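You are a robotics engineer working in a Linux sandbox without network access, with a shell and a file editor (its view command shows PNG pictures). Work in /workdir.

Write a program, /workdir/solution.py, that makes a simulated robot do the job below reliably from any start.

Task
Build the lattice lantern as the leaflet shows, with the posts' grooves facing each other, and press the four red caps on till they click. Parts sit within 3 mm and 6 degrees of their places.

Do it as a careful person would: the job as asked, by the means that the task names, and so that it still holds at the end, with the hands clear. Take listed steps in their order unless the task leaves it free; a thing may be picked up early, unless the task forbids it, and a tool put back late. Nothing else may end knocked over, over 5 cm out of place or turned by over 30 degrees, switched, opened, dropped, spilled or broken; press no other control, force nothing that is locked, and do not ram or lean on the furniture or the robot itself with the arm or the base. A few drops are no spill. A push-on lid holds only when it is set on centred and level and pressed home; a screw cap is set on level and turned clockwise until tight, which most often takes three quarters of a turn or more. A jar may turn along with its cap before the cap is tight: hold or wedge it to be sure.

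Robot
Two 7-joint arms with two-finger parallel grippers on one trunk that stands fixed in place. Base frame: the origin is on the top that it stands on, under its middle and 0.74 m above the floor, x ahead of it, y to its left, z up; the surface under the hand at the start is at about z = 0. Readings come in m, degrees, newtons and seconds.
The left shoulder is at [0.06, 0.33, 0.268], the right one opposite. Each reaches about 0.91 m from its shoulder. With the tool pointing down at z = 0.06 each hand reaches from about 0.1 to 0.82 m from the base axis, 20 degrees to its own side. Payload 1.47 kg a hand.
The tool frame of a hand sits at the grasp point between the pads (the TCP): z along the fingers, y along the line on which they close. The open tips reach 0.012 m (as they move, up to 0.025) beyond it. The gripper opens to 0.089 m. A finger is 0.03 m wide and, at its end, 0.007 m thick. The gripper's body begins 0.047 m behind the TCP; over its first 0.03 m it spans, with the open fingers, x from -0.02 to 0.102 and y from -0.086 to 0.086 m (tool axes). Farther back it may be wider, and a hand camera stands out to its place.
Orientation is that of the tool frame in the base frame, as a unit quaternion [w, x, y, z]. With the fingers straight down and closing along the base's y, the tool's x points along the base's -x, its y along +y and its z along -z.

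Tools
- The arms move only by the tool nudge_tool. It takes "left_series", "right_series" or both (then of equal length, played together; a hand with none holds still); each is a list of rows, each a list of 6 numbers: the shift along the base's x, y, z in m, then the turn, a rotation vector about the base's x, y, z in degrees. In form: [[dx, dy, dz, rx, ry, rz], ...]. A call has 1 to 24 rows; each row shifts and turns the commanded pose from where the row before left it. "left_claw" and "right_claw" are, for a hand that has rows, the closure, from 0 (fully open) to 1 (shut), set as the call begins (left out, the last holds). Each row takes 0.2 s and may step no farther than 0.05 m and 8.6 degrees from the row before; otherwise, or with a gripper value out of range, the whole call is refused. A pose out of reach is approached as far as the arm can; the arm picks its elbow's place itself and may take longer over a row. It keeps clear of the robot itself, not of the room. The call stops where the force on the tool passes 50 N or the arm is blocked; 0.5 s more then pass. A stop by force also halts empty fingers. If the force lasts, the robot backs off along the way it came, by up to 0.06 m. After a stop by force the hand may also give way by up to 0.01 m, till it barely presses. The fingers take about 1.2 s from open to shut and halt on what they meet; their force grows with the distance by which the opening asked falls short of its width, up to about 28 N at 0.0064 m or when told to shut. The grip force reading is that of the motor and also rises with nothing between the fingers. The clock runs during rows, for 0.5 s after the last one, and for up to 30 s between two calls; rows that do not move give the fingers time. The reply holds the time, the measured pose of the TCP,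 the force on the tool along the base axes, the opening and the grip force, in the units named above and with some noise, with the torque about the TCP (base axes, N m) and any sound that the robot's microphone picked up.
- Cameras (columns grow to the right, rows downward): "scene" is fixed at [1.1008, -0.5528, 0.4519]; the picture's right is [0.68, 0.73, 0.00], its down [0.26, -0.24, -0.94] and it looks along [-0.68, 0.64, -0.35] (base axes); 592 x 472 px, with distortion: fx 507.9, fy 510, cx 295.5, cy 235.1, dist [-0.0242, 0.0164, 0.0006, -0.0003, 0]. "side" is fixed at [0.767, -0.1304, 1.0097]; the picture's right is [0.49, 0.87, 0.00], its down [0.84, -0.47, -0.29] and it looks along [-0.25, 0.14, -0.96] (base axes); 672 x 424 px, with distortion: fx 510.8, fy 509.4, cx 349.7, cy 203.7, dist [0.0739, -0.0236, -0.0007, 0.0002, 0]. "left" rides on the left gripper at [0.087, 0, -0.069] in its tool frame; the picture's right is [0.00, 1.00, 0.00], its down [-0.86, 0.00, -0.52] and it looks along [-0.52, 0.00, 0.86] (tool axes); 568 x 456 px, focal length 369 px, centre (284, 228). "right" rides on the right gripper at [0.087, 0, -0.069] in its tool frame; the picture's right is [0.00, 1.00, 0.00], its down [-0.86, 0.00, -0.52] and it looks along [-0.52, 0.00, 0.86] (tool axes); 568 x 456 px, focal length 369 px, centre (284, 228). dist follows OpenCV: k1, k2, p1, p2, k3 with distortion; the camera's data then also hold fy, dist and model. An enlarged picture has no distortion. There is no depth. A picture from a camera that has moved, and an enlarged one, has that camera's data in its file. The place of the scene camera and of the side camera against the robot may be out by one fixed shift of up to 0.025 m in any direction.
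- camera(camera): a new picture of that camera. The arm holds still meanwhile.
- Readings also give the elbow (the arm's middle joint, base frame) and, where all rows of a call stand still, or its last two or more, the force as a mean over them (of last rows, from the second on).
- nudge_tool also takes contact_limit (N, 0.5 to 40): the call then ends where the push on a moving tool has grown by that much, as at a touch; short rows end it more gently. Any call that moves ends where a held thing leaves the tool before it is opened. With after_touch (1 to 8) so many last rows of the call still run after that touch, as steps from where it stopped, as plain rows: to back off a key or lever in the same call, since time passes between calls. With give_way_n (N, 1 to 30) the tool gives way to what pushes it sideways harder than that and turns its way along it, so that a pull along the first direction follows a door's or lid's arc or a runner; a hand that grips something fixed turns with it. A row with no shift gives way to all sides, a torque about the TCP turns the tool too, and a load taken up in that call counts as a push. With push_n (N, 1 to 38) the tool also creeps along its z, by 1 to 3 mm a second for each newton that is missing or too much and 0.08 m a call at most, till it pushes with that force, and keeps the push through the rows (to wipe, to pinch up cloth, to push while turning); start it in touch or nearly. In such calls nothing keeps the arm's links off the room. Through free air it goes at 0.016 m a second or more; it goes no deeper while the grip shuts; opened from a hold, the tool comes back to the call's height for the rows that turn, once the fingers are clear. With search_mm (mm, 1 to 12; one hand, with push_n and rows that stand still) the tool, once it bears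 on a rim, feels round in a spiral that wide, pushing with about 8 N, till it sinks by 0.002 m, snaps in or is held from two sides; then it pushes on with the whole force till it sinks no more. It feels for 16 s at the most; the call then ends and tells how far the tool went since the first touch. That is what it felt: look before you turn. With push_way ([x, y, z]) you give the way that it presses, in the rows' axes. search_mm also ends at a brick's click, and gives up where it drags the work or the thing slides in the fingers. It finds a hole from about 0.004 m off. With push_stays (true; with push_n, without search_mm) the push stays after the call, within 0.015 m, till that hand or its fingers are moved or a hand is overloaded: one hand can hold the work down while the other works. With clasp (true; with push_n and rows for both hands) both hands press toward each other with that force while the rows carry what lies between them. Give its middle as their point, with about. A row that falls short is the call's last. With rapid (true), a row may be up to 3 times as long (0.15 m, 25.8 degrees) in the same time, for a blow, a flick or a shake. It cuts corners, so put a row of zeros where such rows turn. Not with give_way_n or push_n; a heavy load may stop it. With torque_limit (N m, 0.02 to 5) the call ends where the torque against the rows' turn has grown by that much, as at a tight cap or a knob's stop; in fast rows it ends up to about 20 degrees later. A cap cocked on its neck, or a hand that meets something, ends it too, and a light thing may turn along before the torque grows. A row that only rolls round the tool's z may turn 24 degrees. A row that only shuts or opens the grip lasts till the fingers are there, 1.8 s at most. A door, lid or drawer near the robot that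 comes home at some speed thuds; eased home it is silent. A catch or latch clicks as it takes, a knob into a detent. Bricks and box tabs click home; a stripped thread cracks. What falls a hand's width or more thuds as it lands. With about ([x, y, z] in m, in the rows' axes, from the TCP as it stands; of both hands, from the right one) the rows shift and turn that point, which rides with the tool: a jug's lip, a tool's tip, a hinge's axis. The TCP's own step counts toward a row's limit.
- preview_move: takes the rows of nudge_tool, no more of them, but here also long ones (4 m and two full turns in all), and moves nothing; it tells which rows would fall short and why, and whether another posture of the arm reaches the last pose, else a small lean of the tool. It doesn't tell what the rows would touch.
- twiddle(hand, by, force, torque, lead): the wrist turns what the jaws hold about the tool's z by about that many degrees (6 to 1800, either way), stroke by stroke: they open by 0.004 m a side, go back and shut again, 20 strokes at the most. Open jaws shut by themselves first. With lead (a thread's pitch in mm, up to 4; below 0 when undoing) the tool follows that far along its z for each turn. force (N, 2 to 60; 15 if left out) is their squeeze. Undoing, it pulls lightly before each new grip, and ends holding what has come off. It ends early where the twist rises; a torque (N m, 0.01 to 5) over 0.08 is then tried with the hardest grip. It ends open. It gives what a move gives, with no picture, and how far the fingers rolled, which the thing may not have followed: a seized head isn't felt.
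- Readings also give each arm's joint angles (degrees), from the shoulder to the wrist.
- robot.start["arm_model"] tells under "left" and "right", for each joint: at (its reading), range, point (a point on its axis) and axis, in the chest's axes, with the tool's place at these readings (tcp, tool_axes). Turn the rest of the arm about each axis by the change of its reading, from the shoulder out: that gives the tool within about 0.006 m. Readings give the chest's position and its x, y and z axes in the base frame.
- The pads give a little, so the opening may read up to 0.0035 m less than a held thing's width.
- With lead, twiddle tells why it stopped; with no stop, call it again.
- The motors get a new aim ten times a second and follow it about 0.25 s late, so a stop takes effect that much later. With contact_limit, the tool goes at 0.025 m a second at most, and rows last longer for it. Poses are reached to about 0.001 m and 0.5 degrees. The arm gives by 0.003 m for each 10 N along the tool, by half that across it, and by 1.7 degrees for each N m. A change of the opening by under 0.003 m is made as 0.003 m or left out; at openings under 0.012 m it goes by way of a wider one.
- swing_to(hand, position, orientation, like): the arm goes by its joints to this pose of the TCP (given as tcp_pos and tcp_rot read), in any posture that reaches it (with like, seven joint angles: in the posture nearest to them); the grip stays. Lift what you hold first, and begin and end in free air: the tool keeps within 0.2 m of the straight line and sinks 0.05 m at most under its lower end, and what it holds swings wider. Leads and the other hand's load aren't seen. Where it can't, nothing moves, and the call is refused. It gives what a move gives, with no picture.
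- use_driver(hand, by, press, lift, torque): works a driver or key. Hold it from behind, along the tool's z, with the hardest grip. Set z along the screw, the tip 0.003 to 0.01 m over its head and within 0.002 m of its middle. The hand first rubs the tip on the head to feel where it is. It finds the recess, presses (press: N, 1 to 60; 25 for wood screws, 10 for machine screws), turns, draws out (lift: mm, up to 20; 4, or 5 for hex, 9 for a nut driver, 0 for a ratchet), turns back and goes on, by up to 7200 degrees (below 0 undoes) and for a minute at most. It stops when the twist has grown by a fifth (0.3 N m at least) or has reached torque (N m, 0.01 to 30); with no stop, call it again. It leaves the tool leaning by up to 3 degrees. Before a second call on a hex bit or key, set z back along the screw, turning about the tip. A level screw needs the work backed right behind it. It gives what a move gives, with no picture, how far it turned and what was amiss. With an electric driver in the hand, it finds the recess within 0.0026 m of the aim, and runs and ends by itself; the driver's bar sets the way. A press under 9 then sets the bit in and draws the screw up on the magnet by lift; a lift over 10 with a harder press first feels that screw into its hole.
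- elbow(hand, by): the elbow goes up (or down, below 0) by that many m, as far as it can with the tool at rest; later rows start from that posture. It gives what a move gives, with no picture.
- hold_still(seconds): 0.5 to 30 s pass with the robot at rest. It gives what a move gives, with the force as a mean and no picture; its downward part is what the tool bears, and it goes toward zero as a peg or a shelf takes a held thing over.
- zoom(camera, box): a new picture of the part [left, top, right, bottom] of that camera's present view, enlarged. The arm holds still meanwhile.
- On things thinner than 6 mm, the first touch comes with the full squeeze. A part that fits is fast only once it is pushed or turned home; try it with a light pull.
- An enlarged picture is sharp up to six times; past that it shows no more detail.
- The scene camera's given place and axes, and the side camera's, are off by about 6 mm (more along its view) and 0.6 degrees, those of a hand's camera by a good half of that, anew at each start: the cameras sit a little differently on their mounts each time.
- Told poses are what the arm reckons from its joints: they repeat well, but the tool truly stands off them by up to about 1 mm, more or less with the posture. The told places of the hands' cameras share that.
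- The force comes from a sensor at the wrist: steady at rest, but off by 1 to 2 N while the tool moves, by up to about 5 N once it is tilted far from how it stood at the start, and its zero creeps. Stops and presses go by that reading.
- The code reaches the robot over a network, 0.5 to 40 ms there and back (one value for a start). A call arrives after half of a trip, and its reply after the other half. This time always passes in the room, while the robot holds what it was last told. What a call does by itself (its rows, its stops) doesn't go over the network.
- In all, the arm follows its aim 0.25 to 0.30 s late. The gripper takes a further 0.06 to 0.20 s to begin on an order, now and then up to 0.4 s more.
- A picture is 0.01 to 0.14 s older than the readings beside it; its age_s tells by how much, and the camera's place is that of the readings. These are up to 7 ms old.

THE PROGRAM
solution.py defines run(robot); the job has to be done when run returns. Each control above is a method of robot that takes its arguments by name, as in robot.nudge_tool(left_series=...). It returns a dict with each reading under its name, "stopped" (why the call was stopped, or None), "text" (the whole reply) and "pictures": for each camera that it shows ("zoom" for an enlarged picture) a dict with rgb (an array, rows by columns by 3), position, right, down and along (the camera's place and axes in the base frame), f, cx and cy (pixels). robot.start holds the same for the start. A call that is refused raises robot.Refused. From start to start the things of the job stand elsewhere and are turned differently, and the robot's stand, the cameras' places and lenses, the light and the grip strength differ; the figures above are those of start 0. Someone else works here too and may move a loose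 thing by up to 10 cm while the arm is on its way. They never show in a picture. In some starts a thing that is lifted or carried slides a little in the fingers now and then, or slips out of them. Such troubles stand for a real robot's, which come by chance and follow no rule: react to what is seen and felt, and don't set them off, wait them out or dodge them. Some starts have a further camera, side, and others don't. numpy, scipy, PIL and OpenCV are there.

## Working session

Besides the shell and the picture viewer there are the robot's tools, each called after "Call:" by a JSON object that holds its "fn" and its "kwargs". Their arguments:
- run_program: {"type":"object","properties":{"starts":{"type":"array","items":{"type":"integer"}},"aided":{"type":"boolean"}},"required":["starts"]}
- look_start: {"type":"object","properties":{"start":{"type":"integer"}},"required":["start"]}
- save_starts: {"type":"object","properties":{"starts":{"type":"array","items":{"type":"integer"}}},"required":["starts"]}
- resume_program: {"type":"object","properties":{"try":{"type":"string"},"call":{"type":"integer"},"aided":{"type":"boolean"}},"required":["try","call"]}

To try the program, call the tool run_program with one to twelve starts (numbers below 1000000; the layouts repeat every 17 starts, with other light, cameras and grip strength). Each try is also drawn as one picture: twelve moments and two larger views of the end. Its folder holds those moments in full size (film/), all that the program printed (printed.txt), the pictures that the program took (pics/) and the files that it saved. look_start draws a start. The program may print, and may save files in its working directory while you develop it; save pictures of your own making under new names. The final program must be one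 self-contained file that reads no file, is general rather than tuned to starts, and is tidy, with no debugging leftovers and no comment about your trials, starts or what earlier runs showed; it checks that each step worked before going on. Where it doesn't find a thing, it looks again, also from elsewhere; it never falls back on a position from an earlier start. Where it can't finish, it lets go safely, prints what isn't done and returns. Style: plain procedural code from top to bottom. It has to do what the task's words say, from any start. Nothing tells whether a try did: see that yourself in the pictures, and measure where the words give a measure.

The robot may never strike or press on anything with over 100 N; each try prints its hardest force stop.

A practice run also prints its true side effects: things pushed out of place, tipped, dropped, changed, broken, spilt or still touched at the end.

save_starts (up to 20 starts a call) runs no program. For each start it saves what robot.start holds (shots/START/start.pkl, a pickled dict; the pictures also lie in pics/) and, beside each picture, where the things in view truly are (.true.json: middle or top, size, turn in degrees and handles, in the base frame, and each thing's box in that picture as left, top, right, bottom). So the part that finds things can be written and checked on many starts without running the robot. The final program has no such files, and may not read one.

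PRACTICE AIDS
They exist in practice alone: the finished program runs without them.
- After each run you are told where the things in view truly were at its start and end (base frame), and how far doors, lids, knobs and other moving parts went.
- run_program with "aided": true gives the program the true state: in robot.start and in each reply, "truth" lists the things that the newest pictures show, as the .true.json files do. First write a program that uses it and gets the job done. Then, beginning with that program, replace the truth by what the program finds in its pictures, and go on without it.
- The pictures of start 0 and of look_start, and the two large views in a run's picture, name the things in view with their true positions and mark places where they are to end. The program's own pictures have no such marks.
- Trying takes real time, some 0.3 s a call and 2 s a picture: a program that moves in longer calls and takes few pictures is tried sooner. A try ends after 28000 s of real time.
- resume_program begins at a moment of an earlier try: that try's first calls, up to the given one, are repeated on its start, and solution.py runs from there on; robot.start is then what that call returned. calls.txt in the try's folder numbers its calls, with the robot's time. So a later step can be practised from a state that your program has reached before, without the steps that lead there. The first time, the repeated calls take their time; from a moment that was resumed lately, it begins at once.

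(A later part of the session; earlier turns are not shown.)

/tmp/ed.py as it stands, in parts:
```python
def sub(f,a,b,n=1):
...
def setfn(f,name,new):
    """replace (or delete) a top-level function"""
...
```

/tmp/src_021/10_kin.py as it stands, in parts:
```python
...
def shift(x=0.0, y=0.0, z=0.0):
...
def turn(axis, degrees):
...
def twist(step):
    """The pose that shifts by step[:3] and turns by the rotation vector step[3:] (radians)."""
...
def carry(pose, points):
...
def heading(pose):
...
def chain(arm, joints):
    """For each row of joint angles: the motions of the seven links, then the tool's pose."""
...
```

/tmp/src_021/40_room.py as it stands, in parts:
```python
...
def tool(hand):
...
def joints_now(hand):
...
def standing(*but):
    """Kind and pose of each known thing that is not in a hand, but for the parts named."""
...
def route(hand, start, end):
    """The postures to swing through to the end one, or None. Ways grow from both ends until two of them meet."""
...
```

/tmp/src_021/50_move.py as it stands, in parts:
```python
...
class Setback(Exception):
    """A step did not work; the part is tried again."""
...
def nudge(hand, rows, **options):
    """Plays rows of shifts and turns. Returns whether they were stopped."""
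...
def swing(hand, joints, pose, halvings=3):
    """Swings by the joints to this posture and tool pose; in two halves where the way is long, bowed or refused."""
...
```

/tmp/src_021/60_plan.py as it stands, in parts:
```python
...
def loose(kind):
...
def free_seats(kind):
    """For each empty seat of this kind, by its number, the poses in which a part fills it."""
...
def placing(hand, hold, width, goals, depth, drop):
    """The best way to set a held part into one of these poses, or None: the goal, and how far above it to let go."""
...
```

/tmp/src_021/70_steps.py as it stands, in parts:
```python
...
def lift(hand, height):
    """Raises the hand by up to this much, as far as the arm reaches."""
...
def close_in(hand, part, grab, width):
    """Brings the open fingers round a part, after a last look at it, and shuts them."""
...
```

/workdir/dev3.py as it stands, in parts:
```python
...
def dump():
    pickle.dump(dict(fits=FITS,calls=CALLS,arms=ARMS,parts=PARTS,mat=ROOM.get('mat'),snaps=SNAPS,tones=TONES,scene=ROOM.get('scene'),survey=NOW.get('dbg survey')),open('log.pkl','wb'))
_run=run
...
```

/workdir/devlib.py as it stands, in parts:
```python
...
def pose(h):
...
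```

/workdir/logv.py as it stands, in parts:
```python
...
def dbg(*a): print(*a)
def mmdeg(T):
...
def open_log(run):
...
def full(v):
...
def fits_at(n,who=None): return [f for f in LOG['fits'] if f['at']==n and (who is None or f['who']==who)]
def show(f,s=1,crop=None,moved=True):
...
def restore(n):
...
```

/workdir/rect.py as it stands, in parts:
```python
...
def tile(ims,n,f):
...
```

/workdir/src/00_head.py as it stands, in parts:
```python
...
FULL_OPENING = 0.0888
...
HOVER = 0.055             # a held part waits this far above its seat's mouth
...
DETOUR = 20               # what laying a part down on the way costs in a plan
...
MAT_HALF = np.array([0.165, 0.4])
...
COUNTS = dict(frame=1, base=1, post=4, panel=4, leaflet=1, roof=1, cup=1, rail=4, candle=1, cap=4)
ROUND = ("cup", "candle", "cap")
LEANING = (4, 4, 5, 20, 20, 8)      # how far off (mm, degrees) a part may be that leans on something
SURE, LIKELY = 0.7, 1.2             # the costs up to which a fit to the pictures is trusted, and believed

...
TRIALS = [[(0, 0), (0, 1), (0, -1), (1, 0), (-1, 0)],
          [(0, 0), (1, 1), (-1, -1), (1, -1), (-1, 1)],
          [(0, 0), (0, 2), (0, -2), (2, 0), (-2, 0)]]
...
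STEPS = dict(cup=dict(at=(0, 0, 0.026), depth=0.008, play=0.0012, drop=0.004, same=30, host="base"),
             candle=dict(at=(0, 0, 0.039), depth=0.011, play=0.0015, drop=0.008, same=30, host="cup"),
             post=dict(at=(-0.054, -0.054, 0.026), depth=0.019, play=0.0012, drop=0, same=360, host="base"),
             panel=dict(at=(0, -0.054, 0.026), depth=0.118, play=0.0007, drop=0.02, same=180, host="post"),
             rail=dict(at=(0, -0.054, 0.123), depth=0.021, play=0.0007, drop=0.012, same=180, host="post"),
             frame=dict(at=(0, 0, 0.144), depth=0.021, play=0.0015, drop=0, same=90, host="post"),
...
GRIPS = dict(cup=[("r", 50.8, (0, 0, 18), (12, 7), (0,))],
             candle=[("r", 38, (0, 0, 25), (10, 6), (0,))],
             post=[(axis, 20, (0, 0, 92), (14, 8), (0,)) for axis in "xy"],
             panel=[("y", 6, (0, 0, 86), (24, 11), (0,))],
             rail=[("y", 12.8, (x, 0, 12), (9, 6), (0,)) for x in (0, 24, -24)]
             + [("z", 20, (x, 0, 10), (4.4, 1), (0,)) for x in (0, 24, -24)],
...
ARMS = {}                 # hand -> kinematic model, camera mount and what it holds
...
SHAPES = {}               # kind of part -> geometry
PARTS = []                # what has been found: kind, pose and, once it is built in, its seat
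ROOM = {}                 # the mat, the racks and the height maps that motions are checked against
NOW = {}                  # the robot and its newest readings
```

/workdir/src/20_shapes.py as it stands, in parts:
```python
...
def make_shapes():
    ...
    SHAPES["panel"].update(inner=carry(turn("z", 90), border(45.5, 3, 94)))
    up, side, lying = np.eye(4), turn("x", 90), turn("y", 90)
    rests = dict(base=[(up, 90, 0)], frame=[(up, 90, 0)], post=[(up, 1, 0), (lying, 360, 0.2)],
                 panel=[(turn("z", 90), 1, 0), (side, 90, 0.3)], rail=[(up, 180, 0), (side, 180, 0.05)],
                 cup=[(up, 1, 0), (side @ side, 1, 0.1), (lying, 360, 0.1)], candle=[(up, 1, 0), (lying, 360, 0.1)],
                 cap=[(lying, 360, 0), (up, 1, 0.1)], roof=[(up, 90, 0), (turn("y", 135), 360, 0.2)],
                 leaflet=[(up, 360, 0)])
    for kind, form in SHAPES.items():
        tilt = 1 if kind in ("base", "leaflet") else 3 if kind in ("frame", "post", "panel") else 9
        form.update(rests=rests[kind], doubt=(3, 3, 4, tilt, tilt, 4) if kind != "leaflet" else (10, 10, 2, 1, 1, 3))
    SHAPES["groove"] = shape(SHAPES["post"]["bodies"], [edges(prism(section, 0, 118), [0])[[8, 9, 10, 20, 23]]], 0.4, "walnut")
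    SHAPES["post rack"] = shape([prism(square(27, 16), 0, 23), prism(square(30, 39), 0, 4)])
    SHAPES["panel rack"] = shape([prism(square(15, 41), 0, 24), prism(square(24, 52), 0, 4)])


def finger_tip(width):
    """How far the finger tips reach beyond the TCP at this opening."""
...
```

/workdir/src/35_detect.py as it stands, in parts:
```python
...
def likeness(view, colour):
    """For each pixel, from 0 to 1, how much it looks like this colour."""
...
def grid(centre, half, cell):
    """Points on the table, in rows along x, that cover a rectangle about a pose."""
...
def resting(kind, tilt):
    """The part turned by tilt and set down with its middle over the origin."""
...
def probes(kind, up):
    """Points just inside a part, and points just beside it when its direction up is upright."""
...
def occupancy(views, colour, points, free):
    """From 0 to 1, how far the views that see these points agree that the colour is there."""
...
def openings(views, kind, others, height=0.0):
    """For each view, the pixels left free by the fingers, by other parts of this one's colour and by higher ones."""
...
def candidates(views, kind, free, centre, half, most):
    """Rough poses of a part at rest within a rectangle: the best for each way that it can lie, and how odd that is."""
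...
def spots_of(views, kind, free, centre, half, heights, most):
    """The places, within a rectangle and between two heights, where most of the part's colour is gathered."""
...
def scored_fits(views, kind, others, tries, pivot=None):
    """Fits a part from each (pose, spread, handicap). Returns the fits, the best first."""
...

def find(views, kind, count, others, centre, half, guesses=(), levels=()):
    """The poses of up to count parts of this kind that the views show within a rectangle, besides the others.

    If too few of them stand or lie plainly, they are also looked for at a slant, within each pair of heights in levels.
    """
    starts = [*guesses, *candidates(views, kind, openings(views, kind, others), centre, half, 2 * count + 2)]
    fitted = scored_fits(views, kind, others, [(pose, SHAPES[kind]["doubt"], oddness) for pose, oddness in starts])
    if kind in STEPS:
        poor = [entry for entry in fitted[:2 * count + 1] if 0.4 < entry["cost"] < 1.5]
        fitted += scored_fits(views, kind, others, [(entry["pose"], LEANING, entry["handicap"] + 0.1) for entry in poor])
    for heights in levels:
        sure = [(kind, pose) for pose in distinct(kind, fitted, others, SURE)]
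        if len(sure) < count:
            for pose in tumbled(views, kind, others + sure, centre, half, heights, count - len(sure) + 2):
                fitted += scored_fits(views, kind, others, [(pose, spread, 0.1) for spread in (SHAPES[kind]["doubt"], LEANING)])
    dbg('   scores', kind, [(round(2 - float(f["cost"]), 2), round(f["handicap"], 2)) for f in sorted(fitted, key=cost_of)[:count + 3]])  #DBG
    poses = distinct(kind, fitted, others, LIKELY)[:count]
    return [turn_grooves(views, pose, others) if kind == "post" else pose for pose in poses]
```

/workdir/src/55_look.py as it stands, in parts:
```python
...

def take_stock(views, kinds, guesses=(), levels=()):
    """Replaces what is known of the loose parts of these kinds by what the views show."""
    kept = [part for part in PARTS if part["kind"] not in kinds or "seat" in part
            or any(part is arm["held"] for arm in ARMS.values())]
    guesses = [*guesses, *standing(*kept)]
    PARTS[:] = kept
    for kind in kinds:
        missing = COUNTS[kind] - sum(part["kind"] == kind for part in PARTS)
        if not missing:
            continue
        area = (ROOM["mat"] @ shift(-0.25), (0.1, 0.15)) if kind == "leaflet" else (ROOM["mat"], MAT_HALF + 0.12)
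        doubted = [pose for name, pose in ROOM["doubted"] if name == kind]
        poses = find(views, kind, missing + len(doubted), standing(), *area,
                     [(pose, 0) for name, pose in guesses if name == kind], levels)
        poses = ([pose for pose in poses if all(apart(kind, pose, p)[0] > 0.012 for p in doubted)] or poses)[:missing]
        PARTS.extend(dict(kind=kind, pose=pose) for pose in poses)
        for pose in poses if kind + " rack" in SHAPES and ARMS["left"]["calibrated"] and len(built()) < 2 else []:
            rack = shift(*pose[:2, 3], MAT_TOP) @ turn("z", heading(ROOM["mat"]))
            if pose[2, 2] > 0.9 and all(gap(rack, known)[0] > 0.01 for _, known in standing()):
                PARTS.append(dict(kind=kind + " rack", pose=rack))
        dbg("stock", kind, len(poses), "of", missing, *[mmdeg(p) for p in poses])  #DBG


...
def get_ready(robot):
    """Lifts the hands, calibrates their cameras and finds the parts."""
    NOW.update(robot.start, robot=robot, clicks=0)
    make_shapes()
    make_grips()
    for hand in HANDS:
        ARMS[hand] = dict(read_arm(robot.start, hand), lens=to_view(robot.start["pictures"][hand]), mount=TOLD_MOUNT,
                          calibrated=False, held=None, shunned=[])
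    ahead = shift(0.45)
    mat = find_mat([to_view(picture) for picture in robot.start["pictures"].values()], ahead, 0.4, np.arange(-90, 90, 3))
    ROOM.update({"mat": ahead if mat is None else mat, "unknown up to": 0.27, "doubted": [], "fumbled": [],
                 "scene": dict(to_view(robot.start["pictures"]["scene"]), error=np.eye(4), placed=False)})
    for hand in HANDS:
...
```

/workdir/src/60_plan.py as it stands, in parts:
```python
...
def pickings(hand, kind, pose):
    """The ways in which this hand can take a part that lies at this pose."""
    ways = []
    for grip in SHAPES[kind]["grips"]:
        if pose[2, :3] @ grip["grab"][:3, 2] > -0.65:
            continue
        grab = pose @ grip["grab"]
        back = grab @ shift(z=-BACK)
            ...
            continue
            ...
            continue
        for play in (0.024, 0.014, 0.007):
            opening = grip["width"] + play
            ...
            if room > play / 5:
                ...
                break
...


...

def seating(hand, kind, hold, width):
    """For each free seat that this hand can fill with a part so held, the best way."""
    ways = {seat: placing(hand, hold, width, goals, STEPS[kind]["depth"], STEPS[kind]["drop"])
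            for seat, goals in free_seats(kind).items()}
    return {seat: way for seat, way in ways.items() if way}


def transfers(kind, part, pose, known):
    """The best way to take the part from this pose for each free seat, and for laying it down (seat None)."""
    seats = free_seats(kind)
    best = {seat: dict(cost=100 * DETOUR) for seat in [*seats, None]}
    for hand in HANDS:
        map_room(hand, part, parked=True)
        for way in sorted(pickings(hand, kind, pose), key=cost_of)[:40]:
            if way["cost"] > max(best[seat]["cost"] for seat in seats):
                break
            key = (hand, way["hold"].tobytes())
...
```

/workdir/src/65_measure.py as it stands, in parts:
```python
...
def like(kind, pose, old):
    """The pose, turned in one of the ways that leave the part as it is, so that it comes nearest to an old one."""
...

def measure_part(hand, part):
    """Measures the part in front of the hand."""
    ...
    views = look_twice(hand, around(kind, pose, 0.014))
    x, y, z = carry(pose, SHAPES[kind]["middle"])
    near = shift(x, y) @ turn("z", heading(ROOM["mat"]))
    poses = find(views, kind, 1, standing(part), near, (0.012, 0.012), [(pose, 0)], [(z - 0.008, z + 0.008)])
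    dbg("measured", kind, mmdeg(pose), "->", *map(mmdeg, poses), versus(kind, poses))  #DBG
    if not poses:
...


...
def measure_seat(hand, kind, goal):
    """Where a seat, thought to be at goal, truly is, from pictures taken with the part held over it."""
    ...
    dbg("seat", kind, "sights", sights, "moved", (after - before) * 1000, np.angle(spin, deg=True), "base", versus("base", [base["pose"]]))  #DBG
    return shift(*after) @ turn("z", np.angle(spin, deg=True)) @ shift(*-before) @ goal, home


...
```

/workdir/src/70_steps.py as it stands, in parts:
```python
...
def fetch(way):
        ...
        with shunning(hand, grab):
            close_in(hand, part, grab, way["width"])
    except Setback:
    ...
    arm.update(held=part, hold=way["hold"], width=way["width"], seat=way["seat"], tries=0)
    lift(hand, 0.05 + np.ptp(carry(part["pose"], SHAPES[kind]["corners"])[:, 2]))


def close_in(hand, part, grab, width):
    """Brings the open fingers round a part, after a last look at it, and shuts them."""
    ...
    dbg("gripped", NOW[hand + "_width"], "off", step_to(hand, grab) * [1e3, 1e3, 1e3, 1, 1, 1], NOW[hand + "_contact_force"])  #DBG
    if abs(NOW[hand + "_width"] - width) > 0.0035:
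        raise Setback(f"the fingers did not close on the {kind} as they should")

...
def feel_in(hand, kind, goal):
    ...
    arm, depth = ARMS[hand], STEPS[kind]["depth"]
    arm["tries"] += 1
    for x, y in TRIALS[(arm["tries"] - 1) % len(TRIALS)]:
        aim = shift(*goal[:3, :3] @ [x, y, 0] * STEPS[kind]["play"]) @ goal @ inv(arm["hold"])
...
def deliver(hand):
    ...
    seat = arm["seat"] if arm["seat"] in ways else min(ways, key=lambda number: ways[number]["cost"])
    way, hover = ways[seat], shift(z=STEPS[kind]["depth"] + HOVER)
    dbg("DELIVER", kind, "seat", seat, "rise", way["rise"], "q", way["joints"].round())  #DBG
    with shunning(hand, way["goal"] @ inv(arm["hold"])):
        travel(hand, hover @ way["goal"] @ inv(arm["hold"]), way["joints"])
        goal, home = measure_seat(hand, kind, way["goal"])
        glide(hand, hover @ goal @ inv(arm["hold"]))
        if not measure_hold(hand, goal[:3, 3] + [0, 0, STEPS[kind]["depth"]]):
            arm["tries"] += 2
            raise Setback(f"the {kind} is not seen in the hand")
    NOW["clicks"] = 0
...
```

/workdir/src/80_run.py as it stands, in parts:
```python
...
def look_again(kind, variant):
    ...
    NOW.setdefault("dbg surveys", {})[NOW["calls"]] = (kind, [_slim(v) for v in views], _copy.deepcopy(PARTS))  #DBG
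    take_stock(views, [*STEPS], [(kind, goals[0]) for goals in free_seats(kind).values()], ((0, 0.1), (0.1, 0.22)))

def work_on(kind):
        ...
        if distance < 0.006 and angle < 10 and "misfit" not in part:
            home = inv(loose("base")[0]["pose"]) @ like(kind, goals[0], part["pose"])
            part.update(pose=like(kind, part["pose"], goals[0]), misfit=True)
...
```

```bash
cd /workdir && cat > /tmp/b.py <<'E'
exec(open('/workdir/logv.py').read())
def close(run,n):
    open_log(run); f=fits_at(n,'scored_fits')[0]; V=[full(v) for v in f['views']]; kind,pose=f['items'][0]
    x,y,z=carry(pose,SHAPES[kind]['middle']); t=time.time()
    P=find(V,kind,1,f['others'],shift(x,y)@turn('z',heading(ROOM['mat'])),(0.012,0.012),[(pose,0)],[(z-0.008,z+0.008)])
    print(run,n,mmdeg(pose),'->',*map(mmdeg,P),round(time.time()-t,1))
for n in (1132,1197,1204,1222,1230,1248,1262,1325,1332): close('021_start41',n)
for n in (1077,1094): close('021_start50',n)
for n in (1000,1034,1069):
    f=fits_at(n,'scored_fits')[0]; V=[full(v) for v in f['views']]; t=time.time()
    P=find(V,'frame',1,f['others'],ROOM['mat'],MAT_HALF+0.12,[],((0,0.1),(0.1,0.22))); print(n,*map(mmdeg,P),round(time.time()-t,1))
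E
python /tmp/b.py
```

```text
   scores cap [(1.9, 0), (1.9, 0), (1.25, 0), (1.21, 0.1)]
021_start41 1132 (572.7 254.1 24.0|-36.23 -88.40 -34.01) -> (572.0 254.4 25.2|-32.58 -91.39 -38.18) 0.5
   scores cap [(1.33, 0.1), (1.32, 0), (1.29, 0), (1.24, 0.2)]
021_start41 1197 (629.6 267.2 19.9|49.68 -68.79 59.00) -> (627.1 250.9 13.4|-15.99 -10.68 1.45) 0.6
   scores cap [(1.82, 0.1), (1.82, 0.1), (1.19, 0.1), (1.17, 0)]
021_start41 1204 (626.7 254.4 11.0|4.08 -6.48 -0.23) -> (626.9 243.4 24.9|-88.42 49.08 59.62) 1.3
   scores cap [(1.32, 0), (1.23, 0), (1.22, 0.1), (1.13, 0.2)]
021_start41 1222 (626.9 253.6 15.0|4.31 -12.37 38.28) -> (628.6 250.9 13.0|3.05 -19.70 39.33) 0.7
   scores cap [(1.8, 0), (1.23, 0), (1.1, 0.1), (1.05, 0)]
021_start41 1230 (628.1 250.1 14.4|1.96 -21.07 10.52) -> (625.2 240.6 24.7|-77.30 69.90 69.32) 0.5
   scores cap [(1.5, 0.1), (1.48, 0.1), (1.46, 0.1), (1.12, 0.1)]
021_start41 1248 (626.1 249.7 16.7|1.01 -22.08 5.19) -> (627.0 237.0 22.9|-44.56 81.48 94.70) 2.7
   scores cap [(1.89, 0), (1.88, 0), (1.14, 0), (1.08, 0.1)]
021_start41 1262 (628.0 237.3 24.9|-67.14 -75.40 -62.57) -> (628.0 237.5 24.9|-77.86 68.82 71.53) 0.5
   scores cap [(1.76, 0), (1.76, 0), (1.22, 0), (1.2, 0.1)]
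021_start41 1325 (595.6 -170.6 21.9|109.86 -19.70 121.46) -> (596.6 -171.9 23.6|124.93 -17.34 117.10) 0.5
   scores cap [(1.76, 0), (1.67, 0.1), (1.26, 0), (1.26, 0)]
021_start41 1332 (596.5 -172.0 23.6|124.58 -14.45 116.22) -> (596.9 -172.2 23.7|126.75 -17.96 115.73) 0.5
   scores frame [(1.05, 0), (0.93, 0.1), (0.84, 0), (0.75, 0.1)]
021_start50 1077 (471.6 164.9 167.1|0.22 -11.62 0.94) -> (470.8 165.8 166.1|-0.23 -11.33 0.93) 0.9
   scores frame [(1.02, 0), (0.92, 0.1)]
021_start50 1094 (472.5 165.9 166.4|-0.21 -11.37 0.91) -> (470.6 165.4 165.5|0.11 -11.59 0.61) 0.3
   scores frame [(0.96, 0.1), (0.94, 0.1), (0.94, 0), (0.94, 0.1)]
1000 (574.3 629.6 185.4|-1.66 7.16 -179.03) 4.8
   scores frame [(1.7, 0.1), (1.69, 0.1), (0.97, 0), (0.94, 0)]
1034 (497.1 166.2 172.0|18.41 -0.48 -178.43) 5.7
   scores frame [(1.6, 0.1), (1.6, 0.1), (1.04, 0), (0.99, 0)]
1069 (497.2 165.4 172.3|-8.95 -9.30 90.46) 5.0
```

```bash
cd /workdir && sed -i 's/^SURE, LIKELY = 0.7, 1.2 /SURE, LIKELY = 0.5, 1.2 /' src/00_head.py && cat > /tmp/b.py <<'E'
exec(open('/workdir/logv.py').read())
open_log('021_start50')
f=fits_at(1000,'scored_fits')[0]; V=[full(v) for v in f['views']]; O=f['others']
high=[(k,p) for k,p in O if carry(p,SHAPES[k]['middle'])[2]>0.06]; free=openings(V,'frame',high,0.1)
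print(spots_of(V,'frame',free,ROOM['mat'],MAT_HALF+0.12,(0.1,0.22),8)*1e3)
ims=[np.uint8(np.hstack([v['image'][...,::-1],np.dstack([likeness(v,'oak')*255*(0.4+0.6*c),likeness(v,'oak')*255*c,likeness(v,'oak')*255*c])])) for v,c in zip(V,free)]
ims=[cv2.resize(i,None,fx=.6,fy=.6,interpolation=cv2.INTER_AREA) for i in ims]
cv2.imwrite('v/a.png',np.vstack([np.hstack(ims[i:i+2]) for i in range(0,8,2)]))
E
python /tmp/b.py
```

```text
[[ 298.09  441.77  108.97]
 [ 597.15 -283.21  144.83]
 [ 593.28  604.45  135.87]
 [ 435.76 -283.91  117.93]
 [ 449.82  603.83  162.76]
 [ 496.56  164.68  171.73]
 [ 300.75 -167.94  108.97]
 [ 729.26  264.32  108.97]]
```

View /workdir/v/a.png

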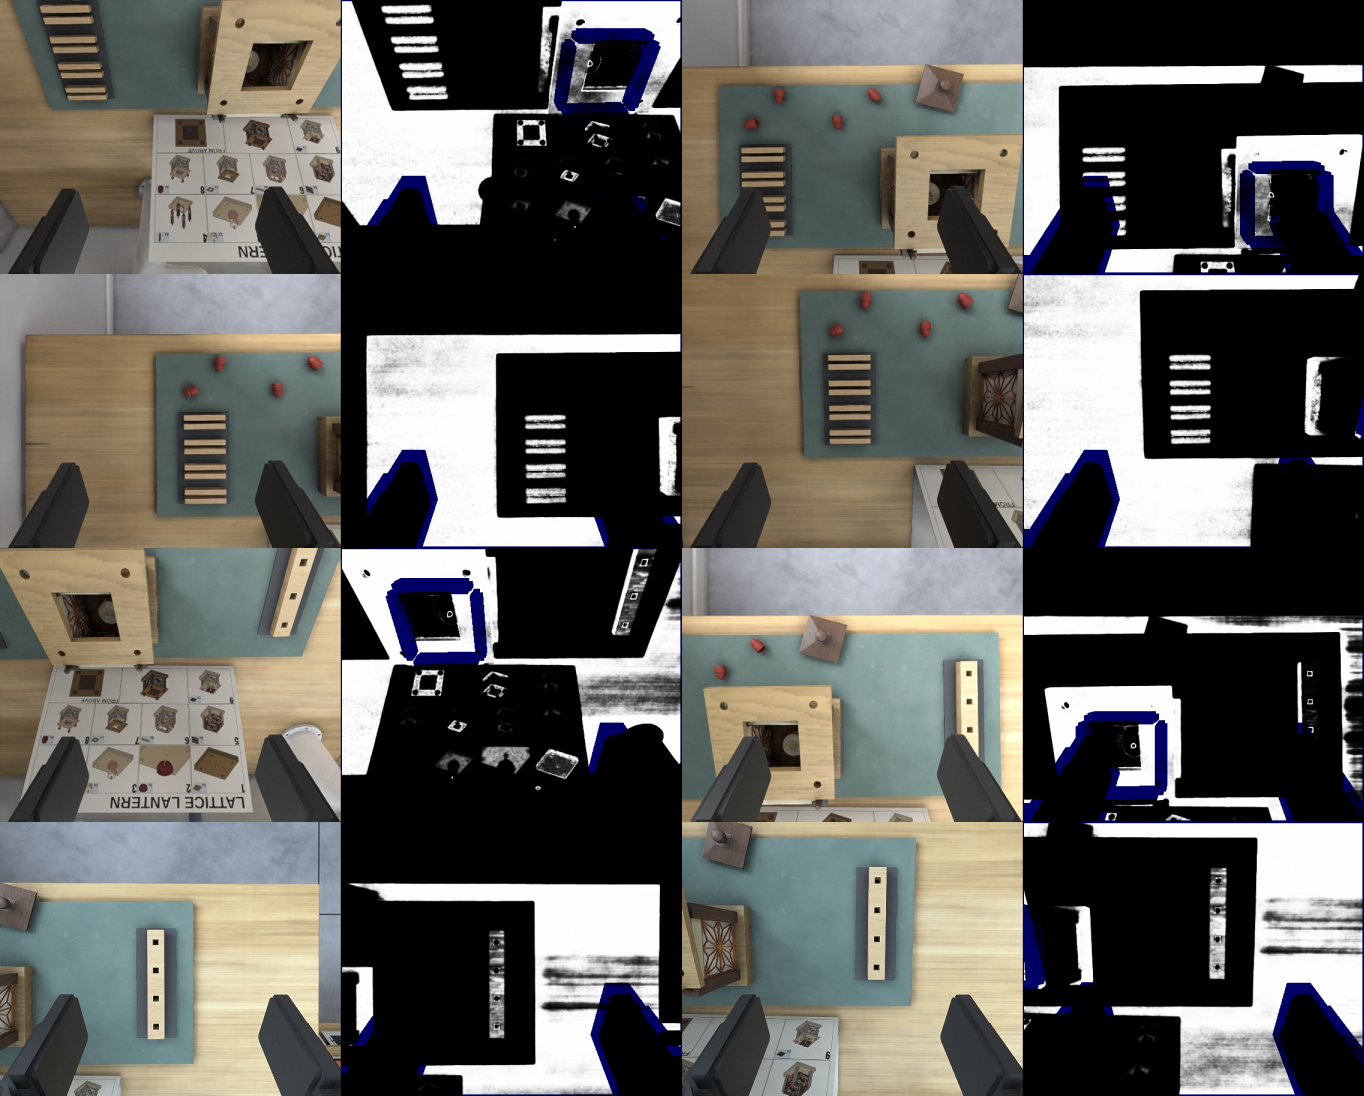

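```bash
cd /workdir && cat > /tmp/e.py <<'E'
exec(open('/tmp/ed.py').read())
setfn('35_detect.py','spots_of','''
def spots_of(views, kind, free, centre, half, most):
    """The places within a box where most of the part's colour is gathered."""
    cell = max(0.004, SHAPES[kind]["radius"] / 12)
    heights = centre[2, 3] + np.arange(-half[2], half[2], cell)
    points = grid(centre, half, cell)[:, :, None] + heights[:, None] * [0, 0, 1]
    filled = np.float32(occupancy(views, SHAPES[kind]["colour"], points, free) > 0.6)
    size = int(1.4 * SHAPES[kind]["radius"] / cell) + 1
    inner, outer = (uniform_filter(filled, (side, side, 3), mode="constant") for side in (size, 2 * size))
    peaks = (inner - outer > 0.02) & (inner - outer >= maximum_filter(inner - outer, size))
    return points[peaks][np.argsort((outer - inner)[peaks])[:most]]
''')
setfn('35_detect.py','tumbled','''
def tumbled(views, kind, others, centre, half, most):
    """Rough poses of a part that may lie at any slant, and on other things, within a box."""
    form, rng, found, low = SHAPES[kind], np.random.default_rng(0), [], centre[2, 3] - half[2]
    free = openings(views, kind, [(k, pose) for k, pose in others if carry(pose, SHAPES[k]["middle"])[2] > low - 0.04], low)
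    for spot, (tilt, _, _) in product(spots_of(views, kind, free, centre, half, most), form["rests"]):
        inner, beside = probes(kind, tilt[2, :3])
        points = carry(tilt, np.r_[inner, beside] - form["middle"])
        weights = np.r_[np.full(len(inner), 1 / len(inner)), np.full(len(beside), -0.5 / len(beside))]
        places, turns = np.tile(spot, (480, 1)), Rotation.from_rotvec(np.outer(np.arange(480) * np.pi / 240, [0, 0, 1]))
        for scale in 0.72 ** np.arange(10):
            places = places + rng.normal(size=(480, 3)) * scale * form["radius"] / 4
            turns = Rotation.from_rotvec(rng.normal(size=(480, 3)) * scale * 0.4) * turns
            score = occupancy(views, form["colour"], places[:, None] + points @ turns.inv().as_matrix(), free) @ weights
            best = np.tile(np.argsort(-score)[:12], 40)
            places, turns = places[best], turns[best]
        found += [twist(np.r_[places[0], turns[0].as_rotvec()]) @ turn("z", flip) @ tilt @ shift(*-form["middle"])
                  for flip in (0, 180)[:1 + (kind in ROUND + ("post",))]]
    return found
''')
sub('35_detect.py','guesses=(), levels=()):','guesses=(), boxes=()):')
sub('35_detect.py','within each pair of heights in levels.','within each box (centre, half).')
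sub('35_detect.py','    for heights in levels:\n','    for box in boxes:\n')
sub('35_detect.py','others + sure, centre, half, heights, count - len(sure) + 2)','others + sure, *box, count - len(sure) + 3)')
sub('55_look.py','def take_stock(views, kinds, guesses=(), levels=()):\n    """Replaces what is known of the loose parts of these kinds by what the views show."""',
 'def take_stock(views, kinds, wanted=None):\n    """Replaces what is known of the loose parts of these kinds by what the views show; the wanted one may lie anyhow."""')
sub('55_look.py','    guesses = [*guesses, *standing(*kept)]\n','    before = standing(*kept)\n')
sub('55_look.py','''        poses = find(views, kind, missing + len(doubted), standing(), *area,
                     [(pose, 0) for name, pose in guesses if name == kind], levels)
''','''        guesses, boxes = [(pose, 0) for name, pose in before if name == kind], []
        if kind == wanted:
            guesses += [(goals[0], 0) for goals in free_seats(kind).values()]
            boxes = [(ROOM["mat"] @ shift(z=0.05), (*area[1], 0.05)), (loose("base")[0]["pose"] @ shift(z=0.14), (0.1, 0.1, 0.06))]
        poses = find(views, kind, missing + len(doubted), standing(), *area, guesses, boxes)
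''')
sub('80_run.py','take_stock(views, [*STEPS], [(kind, goals[0]) for goals in free_seats(kind).values()], ((0, 0.1), (0.1, 0.22)))','take_stock(views, sorted(STEPS, key=kind.__eq__), kind)')
sub('65_measure.py','''    x, y, z = carry(pose, SHAPES[kind]["middle"])
    near = shift(x, y) @ turn("z", heading(ROOM["mat"]))
    poses = find(views, kind, 1, standing(part), near, (0.012, 0.012), [(pose, 0)], [(z - 0.008, z + 0.008)])
''','''    near = shift(*carry(pose, SHAPES[kind]["middle"])) @ turn("z", heading(ROOM["mat"]))
    poses = find(views, kind, 1, standing(part), near, (0.01, 0.01), [(pose, 0)], [(near, (0.02, 0.02, 0.008))])
''')
# --- grips
sub('00_head.py','post=[(axis, 20, (0, 0, 92), (14, 8), (0,)) for axis in "xy"]','post=[(axis, 20, (0, 0, 92), (14, 8, 0, -4), (0,)) for axis in "xy"]')
sub('00_head.py','panel=dict(at=(0, -0.054, 0.026), depth=0.118, play=0.0007, drop=0.02,','panel=dict(at=(0, -0.054, 0.026), depth=0.118, play=0.0007, drop=0.032,')
setfn('60_plan.py','make_grips','''
def plain_grips(kind):
    """A part's grips: its pose in the hand, the tool's pose as it closes on it, the width, the openings and a cost."""
    facings = dict(r=[turn("z", yaw) for yaw in range(0, 360, 30)], x=[turn("z", 90), turn("z", -90)],
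                   y=[np.eye(4), turn("z", 180)], z=[turn("x", 90), turn("x", -90)])
    grips = []
    for (axis, width, centre, depths, asides), quarter in product(GRIPS[kind], range(4 if kind == "frame" else 1)):
        middle = turn("z", 90 * quarter) @ shift(*np.divide(centre, 1000))
        for facing, pitch, depth, aside in product(facings[axis], range(0, 360, 15), depths, asides):
            at, back = middle @ facing @ turn("y", pitch), shift(aside / 1000, 0, depth / 1000 - finger_tip(width / 1000))
            hold, cost = inv(at @ back), 0.6 * depths.index(depth) + abs(centre[0]) / 40
            grips += [dict(hold=hold, grab=at @ turn("x", lean) @ back, width=width / 1000, plays=(0.024, 0.014, 0.007),
                           jam=0, slope=0.65, cost=cost + abs(lean) / 15)
                      for lean in ((0, 15, -15) if kind == "rail" else (0,))]
    return grips


def hooking_grips():
    """Grips for a fallen panel: one finger goes at a slant under an edge, and the panel turns in as the fingers shut."""
    middle, grips = shift(*SHAPES["panel"]["middle"]), []
    for facing, aside, pitch, depth in product((0, 180), (0, 0.03, -0.03), (0, 30, -30), (0.014, 0.007)):
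        edge = shift(aside, 0, 0.097) @ turn("z", facing) @ turn("y", 180)
        reach = turn("y", pitch) @ shift(z=depth - 0.016 * abs(np.tan(np.radians(pitch))) / 2 - finger_tip(0.006))
        hold, cost = inv(edge @ reach), 2 + 30 * abs(aside) + abs(pitch) / 20 + 100 * (0.014 - depth)
        for quarter, side, lean in product(range(4), (1, -1), (0, 15, 30, 45)):
            under = shift(y=-0.003 * side) @ turn("x", side * lean) @ shift(y=0.011 * side)
            grips.append(dict(hold=hold, grab=middle @ turn("y", 90 * quarter) @ inv(middle) @ edge @ under @ reach,
                              width=0.006, plays=(0.02,), jam=0.015, slope=0.42, cost=cost + lean / 20))
    return grips


def make_grips():
    for kind in STEPS:
        SHAPES[kind]["grips"] = plain_grips(kind)
    SHAPES["panel"]["hooks"] = hooking_grips()
''')
sub('60_plan.py','''    for grip in SHAPES[kind]["grips"]:
        if pose[2, :3] @ grip["grab"][:3, 2] > -0.65:
''','''    fallen = kind == "panel" and pose[2, 2] < 0.97
    for grip in SHAPES[kind]["grips"] + (SHAPES[kind]["hooks"] if fallen else []):
        if pose[2, :3] @ grip["grab"][:3, 2] > -grip["slope"]:
''')
sub('60_plan.py','for play in (0.024, 0.014, 0.007):','for play in grip["plays"]:')
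setfn('60_plan.py','seating','''
def seating(hand, kind, hold, width):
    """For each free seat that this hand can fill with a part so held, the best way.

    A post that cannot go in with its grooves facing the others is stood there anyhow, to be taken again from above.
    """
    ways, step = {}, STEPS[kind]
    for seat, goals in free_seats(kind).items():
        way = placing(hand, hold, width, goals, step["depth"], step["drop"])
        if not way and kind == "post":
            way = placing(hand, hold, width, goals @ [turn("z", yaw) for yaw in (90, 180, 270)], step["depth"], 0)
            way = way and dict(way, cost=way["cost"] + DETOUR / 2)
        if way:
            ways[seat] = way
    return ways
''')
sub('70_steps.py','close_in(hand, part, grab, way["width"])','close_in(hand, part, grab, way)')
sub('70_steps.py','def close_in(hand, part, grab, width):','def close_in(hand, part, grab, way):')
sub('70_steps.py','if abs(NOW[hand + "_width"] - width) > 0.0035:','if not -0.0035 < NOW[hand + "_width"] - way["width"] < 0.0035 + way["jam"]:')
sub('70_steps.py','''    lift(hand, 0.05 + np.ptp(carry(part["pose"], SHAPES[kind]["corners"])[:, 2]))''','''    lift(hand, 0.05 + np.ptp(carry(grab @ way["hold"], SHAPES[kind]["corners"])[:, 2]))''')
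sub('70_steps.py','    arm["tries"] += 1\n    for x, y in TRIALS','    for x, y in TRIALS')
sub('70_steps.py','''    dbg("DELIVER"''','''    arm["tries"] += 1
    dbg("DELIVER"''')
sub('70_steps.py','            arm["tries"] += 2\n','            arm["tries"] += 1\n')
sub('70_steps.py','''        goal, home = measure_seat(hand, kind, way["goal"])
''','''        goal = measure_seat(hand, kind, way["goal"])
''')
sub('70_steps.py','''    way, hover = ways[seat], shift(z=STEPS[kind]["depth"] + HOVER)
''','''    way, hover = ways[seat], shift(z=STEPS[kind]["depth"] + HOVER)
    home = home_of(kind, seat, way["goal"])
''')
sub('65_measure.py','@ shift(*-before) @ goal, home','@ shift(*-before) @ goal')
sub('65_measure.py','def measure_part(hand, part):','''def home_of(kind, seat, pose):
    """The pose, in the base's frame, in which a part that is turned about like this fills a seat."""
    return inv(loose("base")[0]["pose"]) @ like(kind, free_seats(kind)[seat][0], pose)


def measure_part(hand, part):''')
sub('80_run.py','home = inv(loose("base")[0]["pose"]) @ like(kind, goals[0], part["pose"])','home = home_of(kind, seat, part["pose"])')
E
python /tmp/e.py; grep -n "like(kind" src/*.py | head -20
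cat > /tmp/b.py <<'E'
exec(open('/workdir/logv.py').read())
def close(run,n):
    open_log(run); f=fits_at(n,'scored_fits')[0]; V=[full(v) for v in f['views']]; kind,pose=f['items'][0]
    near=shift(*carry(pose,SHAPES[kind]['middle']))@turn('z',heading(ROOM['mat'])); t=time.time()
    P=find(V,kind,1,f['others'],near,(0.01,0.01),[(pose,0)],[(near,(0.02,0.02,0.008))])
    print(run,n,mmdeg(pose),'->',*map(mmdeg,P),round(time.time()-t,1))
for n in (1197,1222,1248): close('021_start41',n)
for n in (1077,1094): close('021_start50',n)
for n in (1000,):
    restore(974); PARTS[:]=[p for p in PARTS if p['kind']!='frame']; ARMS['left']['held']=None
    f=fits_at(n,'scored_fits')[0]; V=[full(v) for v in f['views']]; t=time.time()
    take_stock(V,sorted(STEPS,key='frame'.__eq__),'frame'); print(time.time()-t)
E
python /tmp/b.py
```

```text
src/65_measure.py:19:def like(kind, pose, old):
src/65_measure.py:29:    return gap(a @ middle, like(kind, b, a) @ middle)
src/65_measure.py:34:    return inv(loose("base")[0]["pose"]) @ like(kind, free_seats(kind)[seat][0], pose)
src/65_measure.py:47:    part["pose"] = like(kind, poses[0], pose)
src/80_run.py:39:            part.update(pose=like(kind, part["pose"], goals[0]), misfit=True)
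   scores cap [(1.42, 0.1), (1.33, 0.1), (1.32, 0), (1.29, 0)]
021_start41 1197 (629.6 267.2 19.9|49.68 -68.79 59.00) -> (630.4 249.5 11.3|-48.95 2.12 66.07) 1.2
   scores cap [(1.43, 0.1), (1.32, 0), (1.23, 0), (1.22, 0.1)]
021_start41 1222 (626.9 253.6 15.0|4.31 -12.37 38.28) -> (624.0 239.0 27.7|-85.51 51.87 53.25) 1.2
   scores cap [(1.51, 0.1), (1.4, 0.1), (1.11, 0.1), (1.09, 0.1)]
021_start41 1248 (626.1 249.7 16.7|1.01 -22.08 5.19) -> (626.7 237.1 22.6|-32.96 90.95 107.29) 1.6
   scores frame [(1.05, 0), (0.93, 0.1), (0.64, 0.1), (0.64, 0)]
021_start50 1077 (471.6 164.9 167.1|0.22 -11.62 0.94) -> (470.8 165.8 166.1|-0.23 -11.33 0.93) 0.7
   scores frame [(1.74, 0.1), (1.74, 0.1), (1.74, 0.1), (1.74, 0.1)]
021_start50 1094 (472.5 165.9 166.4|-0.21 -11.37 0.91) -> (497.8 165.6 171.3|9.23 -9.12 -89.11) 1.4Traceback (most recent call last):
  File "/tmp/b.py", line 10, in <module>
    restore(974); PARTS[:]=[p for p in PARTS if p['kind']!='frame']; ARMS['left']['held']=None
    ~~~~~~~^^^^^
  File "<string>", line 40, in restore
KeyError: 974
```

```bash
cd /workdir && cat > /tmp/b.py <<'E'
exec(open('/workdir/logv.py').read())
open_log('021_start41')
for n in (1197,1222):
    f=fits_at(n,'scored_fits')[0]; V=[full(v) for v in f['views']]; kind,pose=f['items'][0]; O=f['others']
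    near=shift(*carry(pose,SHAPES[kind]['middle']))@turn('z',heading(ROOM['mat']))
    mid=lambda p:(carry(p,SHAPES[kind]['middle'])*1e3).round(1).tolist()+p[:3,2].round(2).tolist()
    print('guess',mid(pose)); print('cands',[mid(p) for p,_ in candidates(V,kind,openings(V,kind,O),near,(0.01,0.01),4)])
    print('tumb',[mid(p) for p in tumbled(V,kind,O,near,(0.02,0.02,0.008),3)])
    x,y,_=near[:3,3]
    F=scored_fits(V,kind,O,[(shift(x,y,0.012)@turn('z',a)@resting(kind,turn('y',90)),(4,4,4,9,9,15),0) for a in range(0,360,30)])
    print([(round(2-float(g['cost']),2),mid(g['pose'])) for g in F[:3]])
print(ROOM['mat'][:3,3],sorted(LOG['snaps'])[-5:])
E
python /tmp/b.py
```

```text
guess [625.3, 254.4, 22.2, -0.31, -0.94, 0.17]
cands [[626.7, 253.8, 22.2, -0.26, -0.97, 0.0], [626.7, 253.8, 22.2, 0.26, 0.97, 0.0], [624.7, 253.8, 25.8, 0.0, 0.0, 1.0]]
tumb [[625.5, 251.1, 22.3, -0.01, -0.78, -0.63], [625.5, 251.1, 22.3, 0.01, 0.78, 0.63], [623.4, 249.2, 29.9, -0.16, -0.59, 0.79], [623.4, 249.2, 29.9, -0.16, -0.59, 0.79]]
[(1.81, [624.6, 257.0, 23.3, -0.18, 0.98, -0.09]), (1.81, [624.6, 256.9, 23.3, -0.18, 0.98, -0.09]), (1.34, [625.0, 253.0, 21.7, -0.13, -0.99, 0.05])]
guess [624.5, 251.7, 28.4, -0.17, -0.14, 0.97]
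cands [[623.9, 247.1, 22.2, -0.5, -0.87, 0.0], [623.9, 247.1, 22.2, 0.5, 0.87, 0.0], [623.9, 253.1, 25.8, 0.0, 0.0, 1.0]]
tumb [[622.6, 246.3, 29.4, -0.15, -0.93, -0.33], [622.6, 246.3, 29.4, 0.15, 0.93, 0.33], [617.7, 244.8, 36.4, -0.43, -0.4, 0.81], [617.7, 244.8, 36.4, -0.43, -0.4, 0.81]]
[(1.86, [624.1, 254.3, 23.7, -0.08, 0.99, -0.08]), (1.83, [624.0, 254.3, 23.8, -0.08, 0.99, -0.08]), (1.82, [624.1, 254.3, 23.8, -0.08, 0.99, -0.08])]
[ 0.47 -0.08  0.  ] [1387, 1408, 1453, 1471, 1505]
```

```bash
cd /workdir && cat > /tmp/e.py <<'E'
exec(open('/tmp/ed.py').read())
sub('20_shapes.py','''        tilt = 1 if kind in ("base", "leaflet") else 3 if kind in ("frame", "post", "panel") else 9
        form.update(rests=rests[kind], doubt=(3, 3, 4, tilt, tilt, 4) if kind != "leaflet" else (10, 10, 2, 1, 1, 3))
''','''        tilt, yaw = 1 if kind == "base" else 3 if kind in ("frame", "post", "panel") else 9, 18 if kind in ROUND else 4
        form.update(rests=rests[kind], doubt=(3, 3, 4, tilt, tilt, yaw) if kind != "leaflet" else (10, 10, 2, 1, 1, 3))
''')
sub('00_head.py','LEANING = (4, 4, 5, 20, 20, 8)      #','LEANING = (4, 4, 5, 20, 20, 12)     #')
E
python /tmp/e.py
cat > /tmp/b.py <<'E'
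exec(open('/workdir/logv.py').read())
def close(run,n):
    open_log(run); f=fits_at(n,'scored_fits')[0]; V=[full(v) for v in f['views']]; kind,pose=f['items'][0]
    near=shift(*carry(pose,SHAPES[kind]['middle']))@turn('z',heading(ROOM['mat'])); t=time.time()
    P=find(V,kind,1,f['others'],near,(0.01,0.01),[(pose,0)],[(near,(0.02,0.02,0.008))])
for n in (1197,1204,1222,1230,1248): close('021_start41',n)
open_log('021_start50')
for n in (1000,):
    restore(973); PARTS[:]=[p for p in PARTS if p['kind']!='frame']; ARMS['left']['held']=None
    f=fits_at(n,'scored_fits')[0]; V=[full(v) for v in f['views']]; t=time.time()
    take_stock(V,sorted(STEPS,key='frame'.__eq__),'frame'); print(time.time()-t)
E
python /tmp/b.py
cat >> dev3.py <<'E'

# ---- practice only: let chosen parts fall on the way, to try the recovery
DROPS={}; _rng=None; _armed=[None]
_fetch=fetch
def fetch(way):
    global _rng
    if _rng is None: _rng=np.random.default_rng(int(abs(ROOM['mat'][0,3]+ROOM['mat'][1,3])*1e7)+SEED)
    _fetch(way); k=way['part']['kind']; n=COUNTS[k]-len(free_seats(k))
    if k in DROPS and not isinstance(DROPS[k],list): DROPS[k]=sorted(_rng.choice(COUNTS[k],DROPS[k],replace=False).tolist())
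    if DROPS.get(k) and n>=DROPS[k][0] and way['seat'] is not None: DROPS[k].pop(0); _armed[0]=way['hand']
SEED=0
_travel=travel
def travel(hand,pose,joints=None):
    if _armed[0]==hand and ARMS[hand]['held'] and joints is not None:
        _armed[0]=None; stops=route(hand,joints_now(hand),joints)
        if stops:
            pts=[joints_now(hand)]+stops; P=chain(ARMS[hand],pts)[:,7,:3,3]; d=np.r_[0,np.cumsum(norm(np.diff(P,axis=0),axis=1)+1e-3)]; u=_rng.uniform(0.05,1)*d[-1]
            for i in range(1,len(pts)):
                q=pts[i] if d[i]<u else pts[i-1]+(pts[i]-pts[i-1])*(u-d[i-1])/(d[i]-d[i-1])
                swing(hand,q,chain(ARMS[hand],q)[0,7])
                if d[i]>=u: break
            dbg('TEST DROP',ARMS[hand]['held']['kind'],mmdeg(tool(hand)@ARMS[hand]['hold']))
            nudge(hand,[[0]*6],**{hand+'_claw':max(0.,1-(ARMS[hand]['width']+0.03)/FULL_OPENING)}); nudge(hand,[[0]*6]*2); nudge(hand,[[0]*6],**{hand+'_claw':1.0})
            raise Setback('test drop')
    return _travel(hand,pose,joints)
_build=build; LAST='roof'
def build(kind):
    NOW['setbacks']=0; r=_build(kind)
    if kind==LAST and kind!='roof': raise RuntimeError('test ends')
    return r
E
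sed -i "s/survey=NOW.get('dbg survey'))/survey=NOW.get('dbg survey'),surveys=NOW.get('dbg surveys'))/" dev3.py
./build.sh 'MAXSET=9; DROPS=dict(post=1,panel=2); LAST="panel"'; python simplan.py 021_start38 | cut -c1-150 | head -12
```

```text
   scores cap [(1.81, 0), (1.33, 0.1), (1.3, 0), (1.26, 0)]
   scores cap [(1.93, 0), (1.21, 0), (1.11, 0.1), (1.08, 0)]
   scores cap [(1.81, 0), (1.32, 0), (1.21, 0), (1.2, 0.1)]
   scores cap [(1.81, 0), (1.22, 0), (1.22, 0), (1.11, 0.1)]
   scores cap [(1.69, 0.1), (1.6, 0.1), (1.59, 0.1), (1.55, 0.1)]
   scores cap [(1.73, 0), (1.72, 0), (1.7, 0), (1.69, 0), (1.64, 0), (1.63, 0), (1.61, 0)]
stock cap 4 of 4 (601.0 483.6 22.2|-83.70 61.15 81.22) (664.5 437.2 21.8|-121.96 8.43 122.93) (613.2 325.2 22.7|-114.92 -32.34 113.64) (644.2 244.0 24.8|-33.86 88.85 31.51)
   scores roof [(1.74, 0), (1.74, 0), (1.12, 0.2), (1.03, 0.3)]
stock roof 1 of 1 (664.5 121.5 12.4|-0.49 1.30 75.05)
   scores frame [(1.51, 0.1), (1.5, 0.1), (0.94, 0), (0.93, 0)]
stock frame 1 of 1 (497.5 165.9 172.2|-8.85 -8.51 90.47)
8.10203504562378
2190 solution.py
== 021_start38
cup r seat 0 cost 0.2 pitch 1>0 open 24 rise 0 routes 1 1 q[14, 21, 0, 106, -1, 52, -135]>[43, 13, 0, 118, 0, 49, 103] 1.7s 0.0s
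candle r seat 0 cost 0.5 pitch 0>0 open 24 rise 2 routes 1 1 q[5, 20, 0, 105, 0, 54, -54]>[43, 10, 0, 117, 0, 53, 103] 2.1s 0.1s
post r seat 0 cost 10.2 pitch 0>0 open 24 rise 0 routes 1 1 q[3, -8, 0, 125, 0, 62, 4]>[43, -8, 0, 128, 0, 60, 133] 6.2s 0.0s
post r seat 3 cost 10.2 pitch 0>0 open 24 rise 0 routes 1 2 q[2, 3, 0, 114, 0, 63, 2]>[52, 7, 0, 111, 0, 62, -128] 4.5s 0.0s
post r seat 1 cost 10.4 pitch 15>15 open 24 rise 0 routes 1 1 q[3, -11, 0, 128, 1, 78, 3]>[31, 19, 0, 94, 8, 80, 29] 3.0s 0.0s
post r seat 2 cost 10.5 pitch 0>0 open 24 rise 0 routes 1 3 q[3, -18, 0, 136, 0, 62, 4]>[44, 21, 0, 92, 0, 67, -46] 1.4s 0.0s
panel l seat 3 cost 0.5 pitch 1>0 open 24 rise 0 routes 1 1 q[-34, -16, 30, 137, 10, 58, -100]>[-46, -7, 0, 113, 0, 74, 44] 2.3s 0.0s
panel r seat 1 cost 1.4 pitch 15>15 open 24 rise 0 routes 1 2 q[63, 35, 0, 78, 9, 53, -31]>[44, 22, 0, 76, -10, 93, 135] 1.7s 0.0s
panel l seat 2 cost 10.3 pitch 0>0 open 24 rise 0 routes 1 1 q[-32, -6, 30, 129, 4, 56, -95]>[-36, -6, 0, 112, 0, 74, -36] 1.4s 0.0s
panel l seat 0 cost 11.2 pitch 17>15 open 24 rise 0 routes 1 1 q[-48, -21, 30, 141, 28, 68, -123]>[-41, 18, 0, 82, -10, 92, 140] 0.7s 0.0s
rail r seat 3 cost 0.6 pitch 1>0 open 24 rise 0 routes 1 2 q[57, 33, 0, 88, 0, 60, -34]>[48, -2, 0, 117, 0, 64, 138] 1.9s 0.0s
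```

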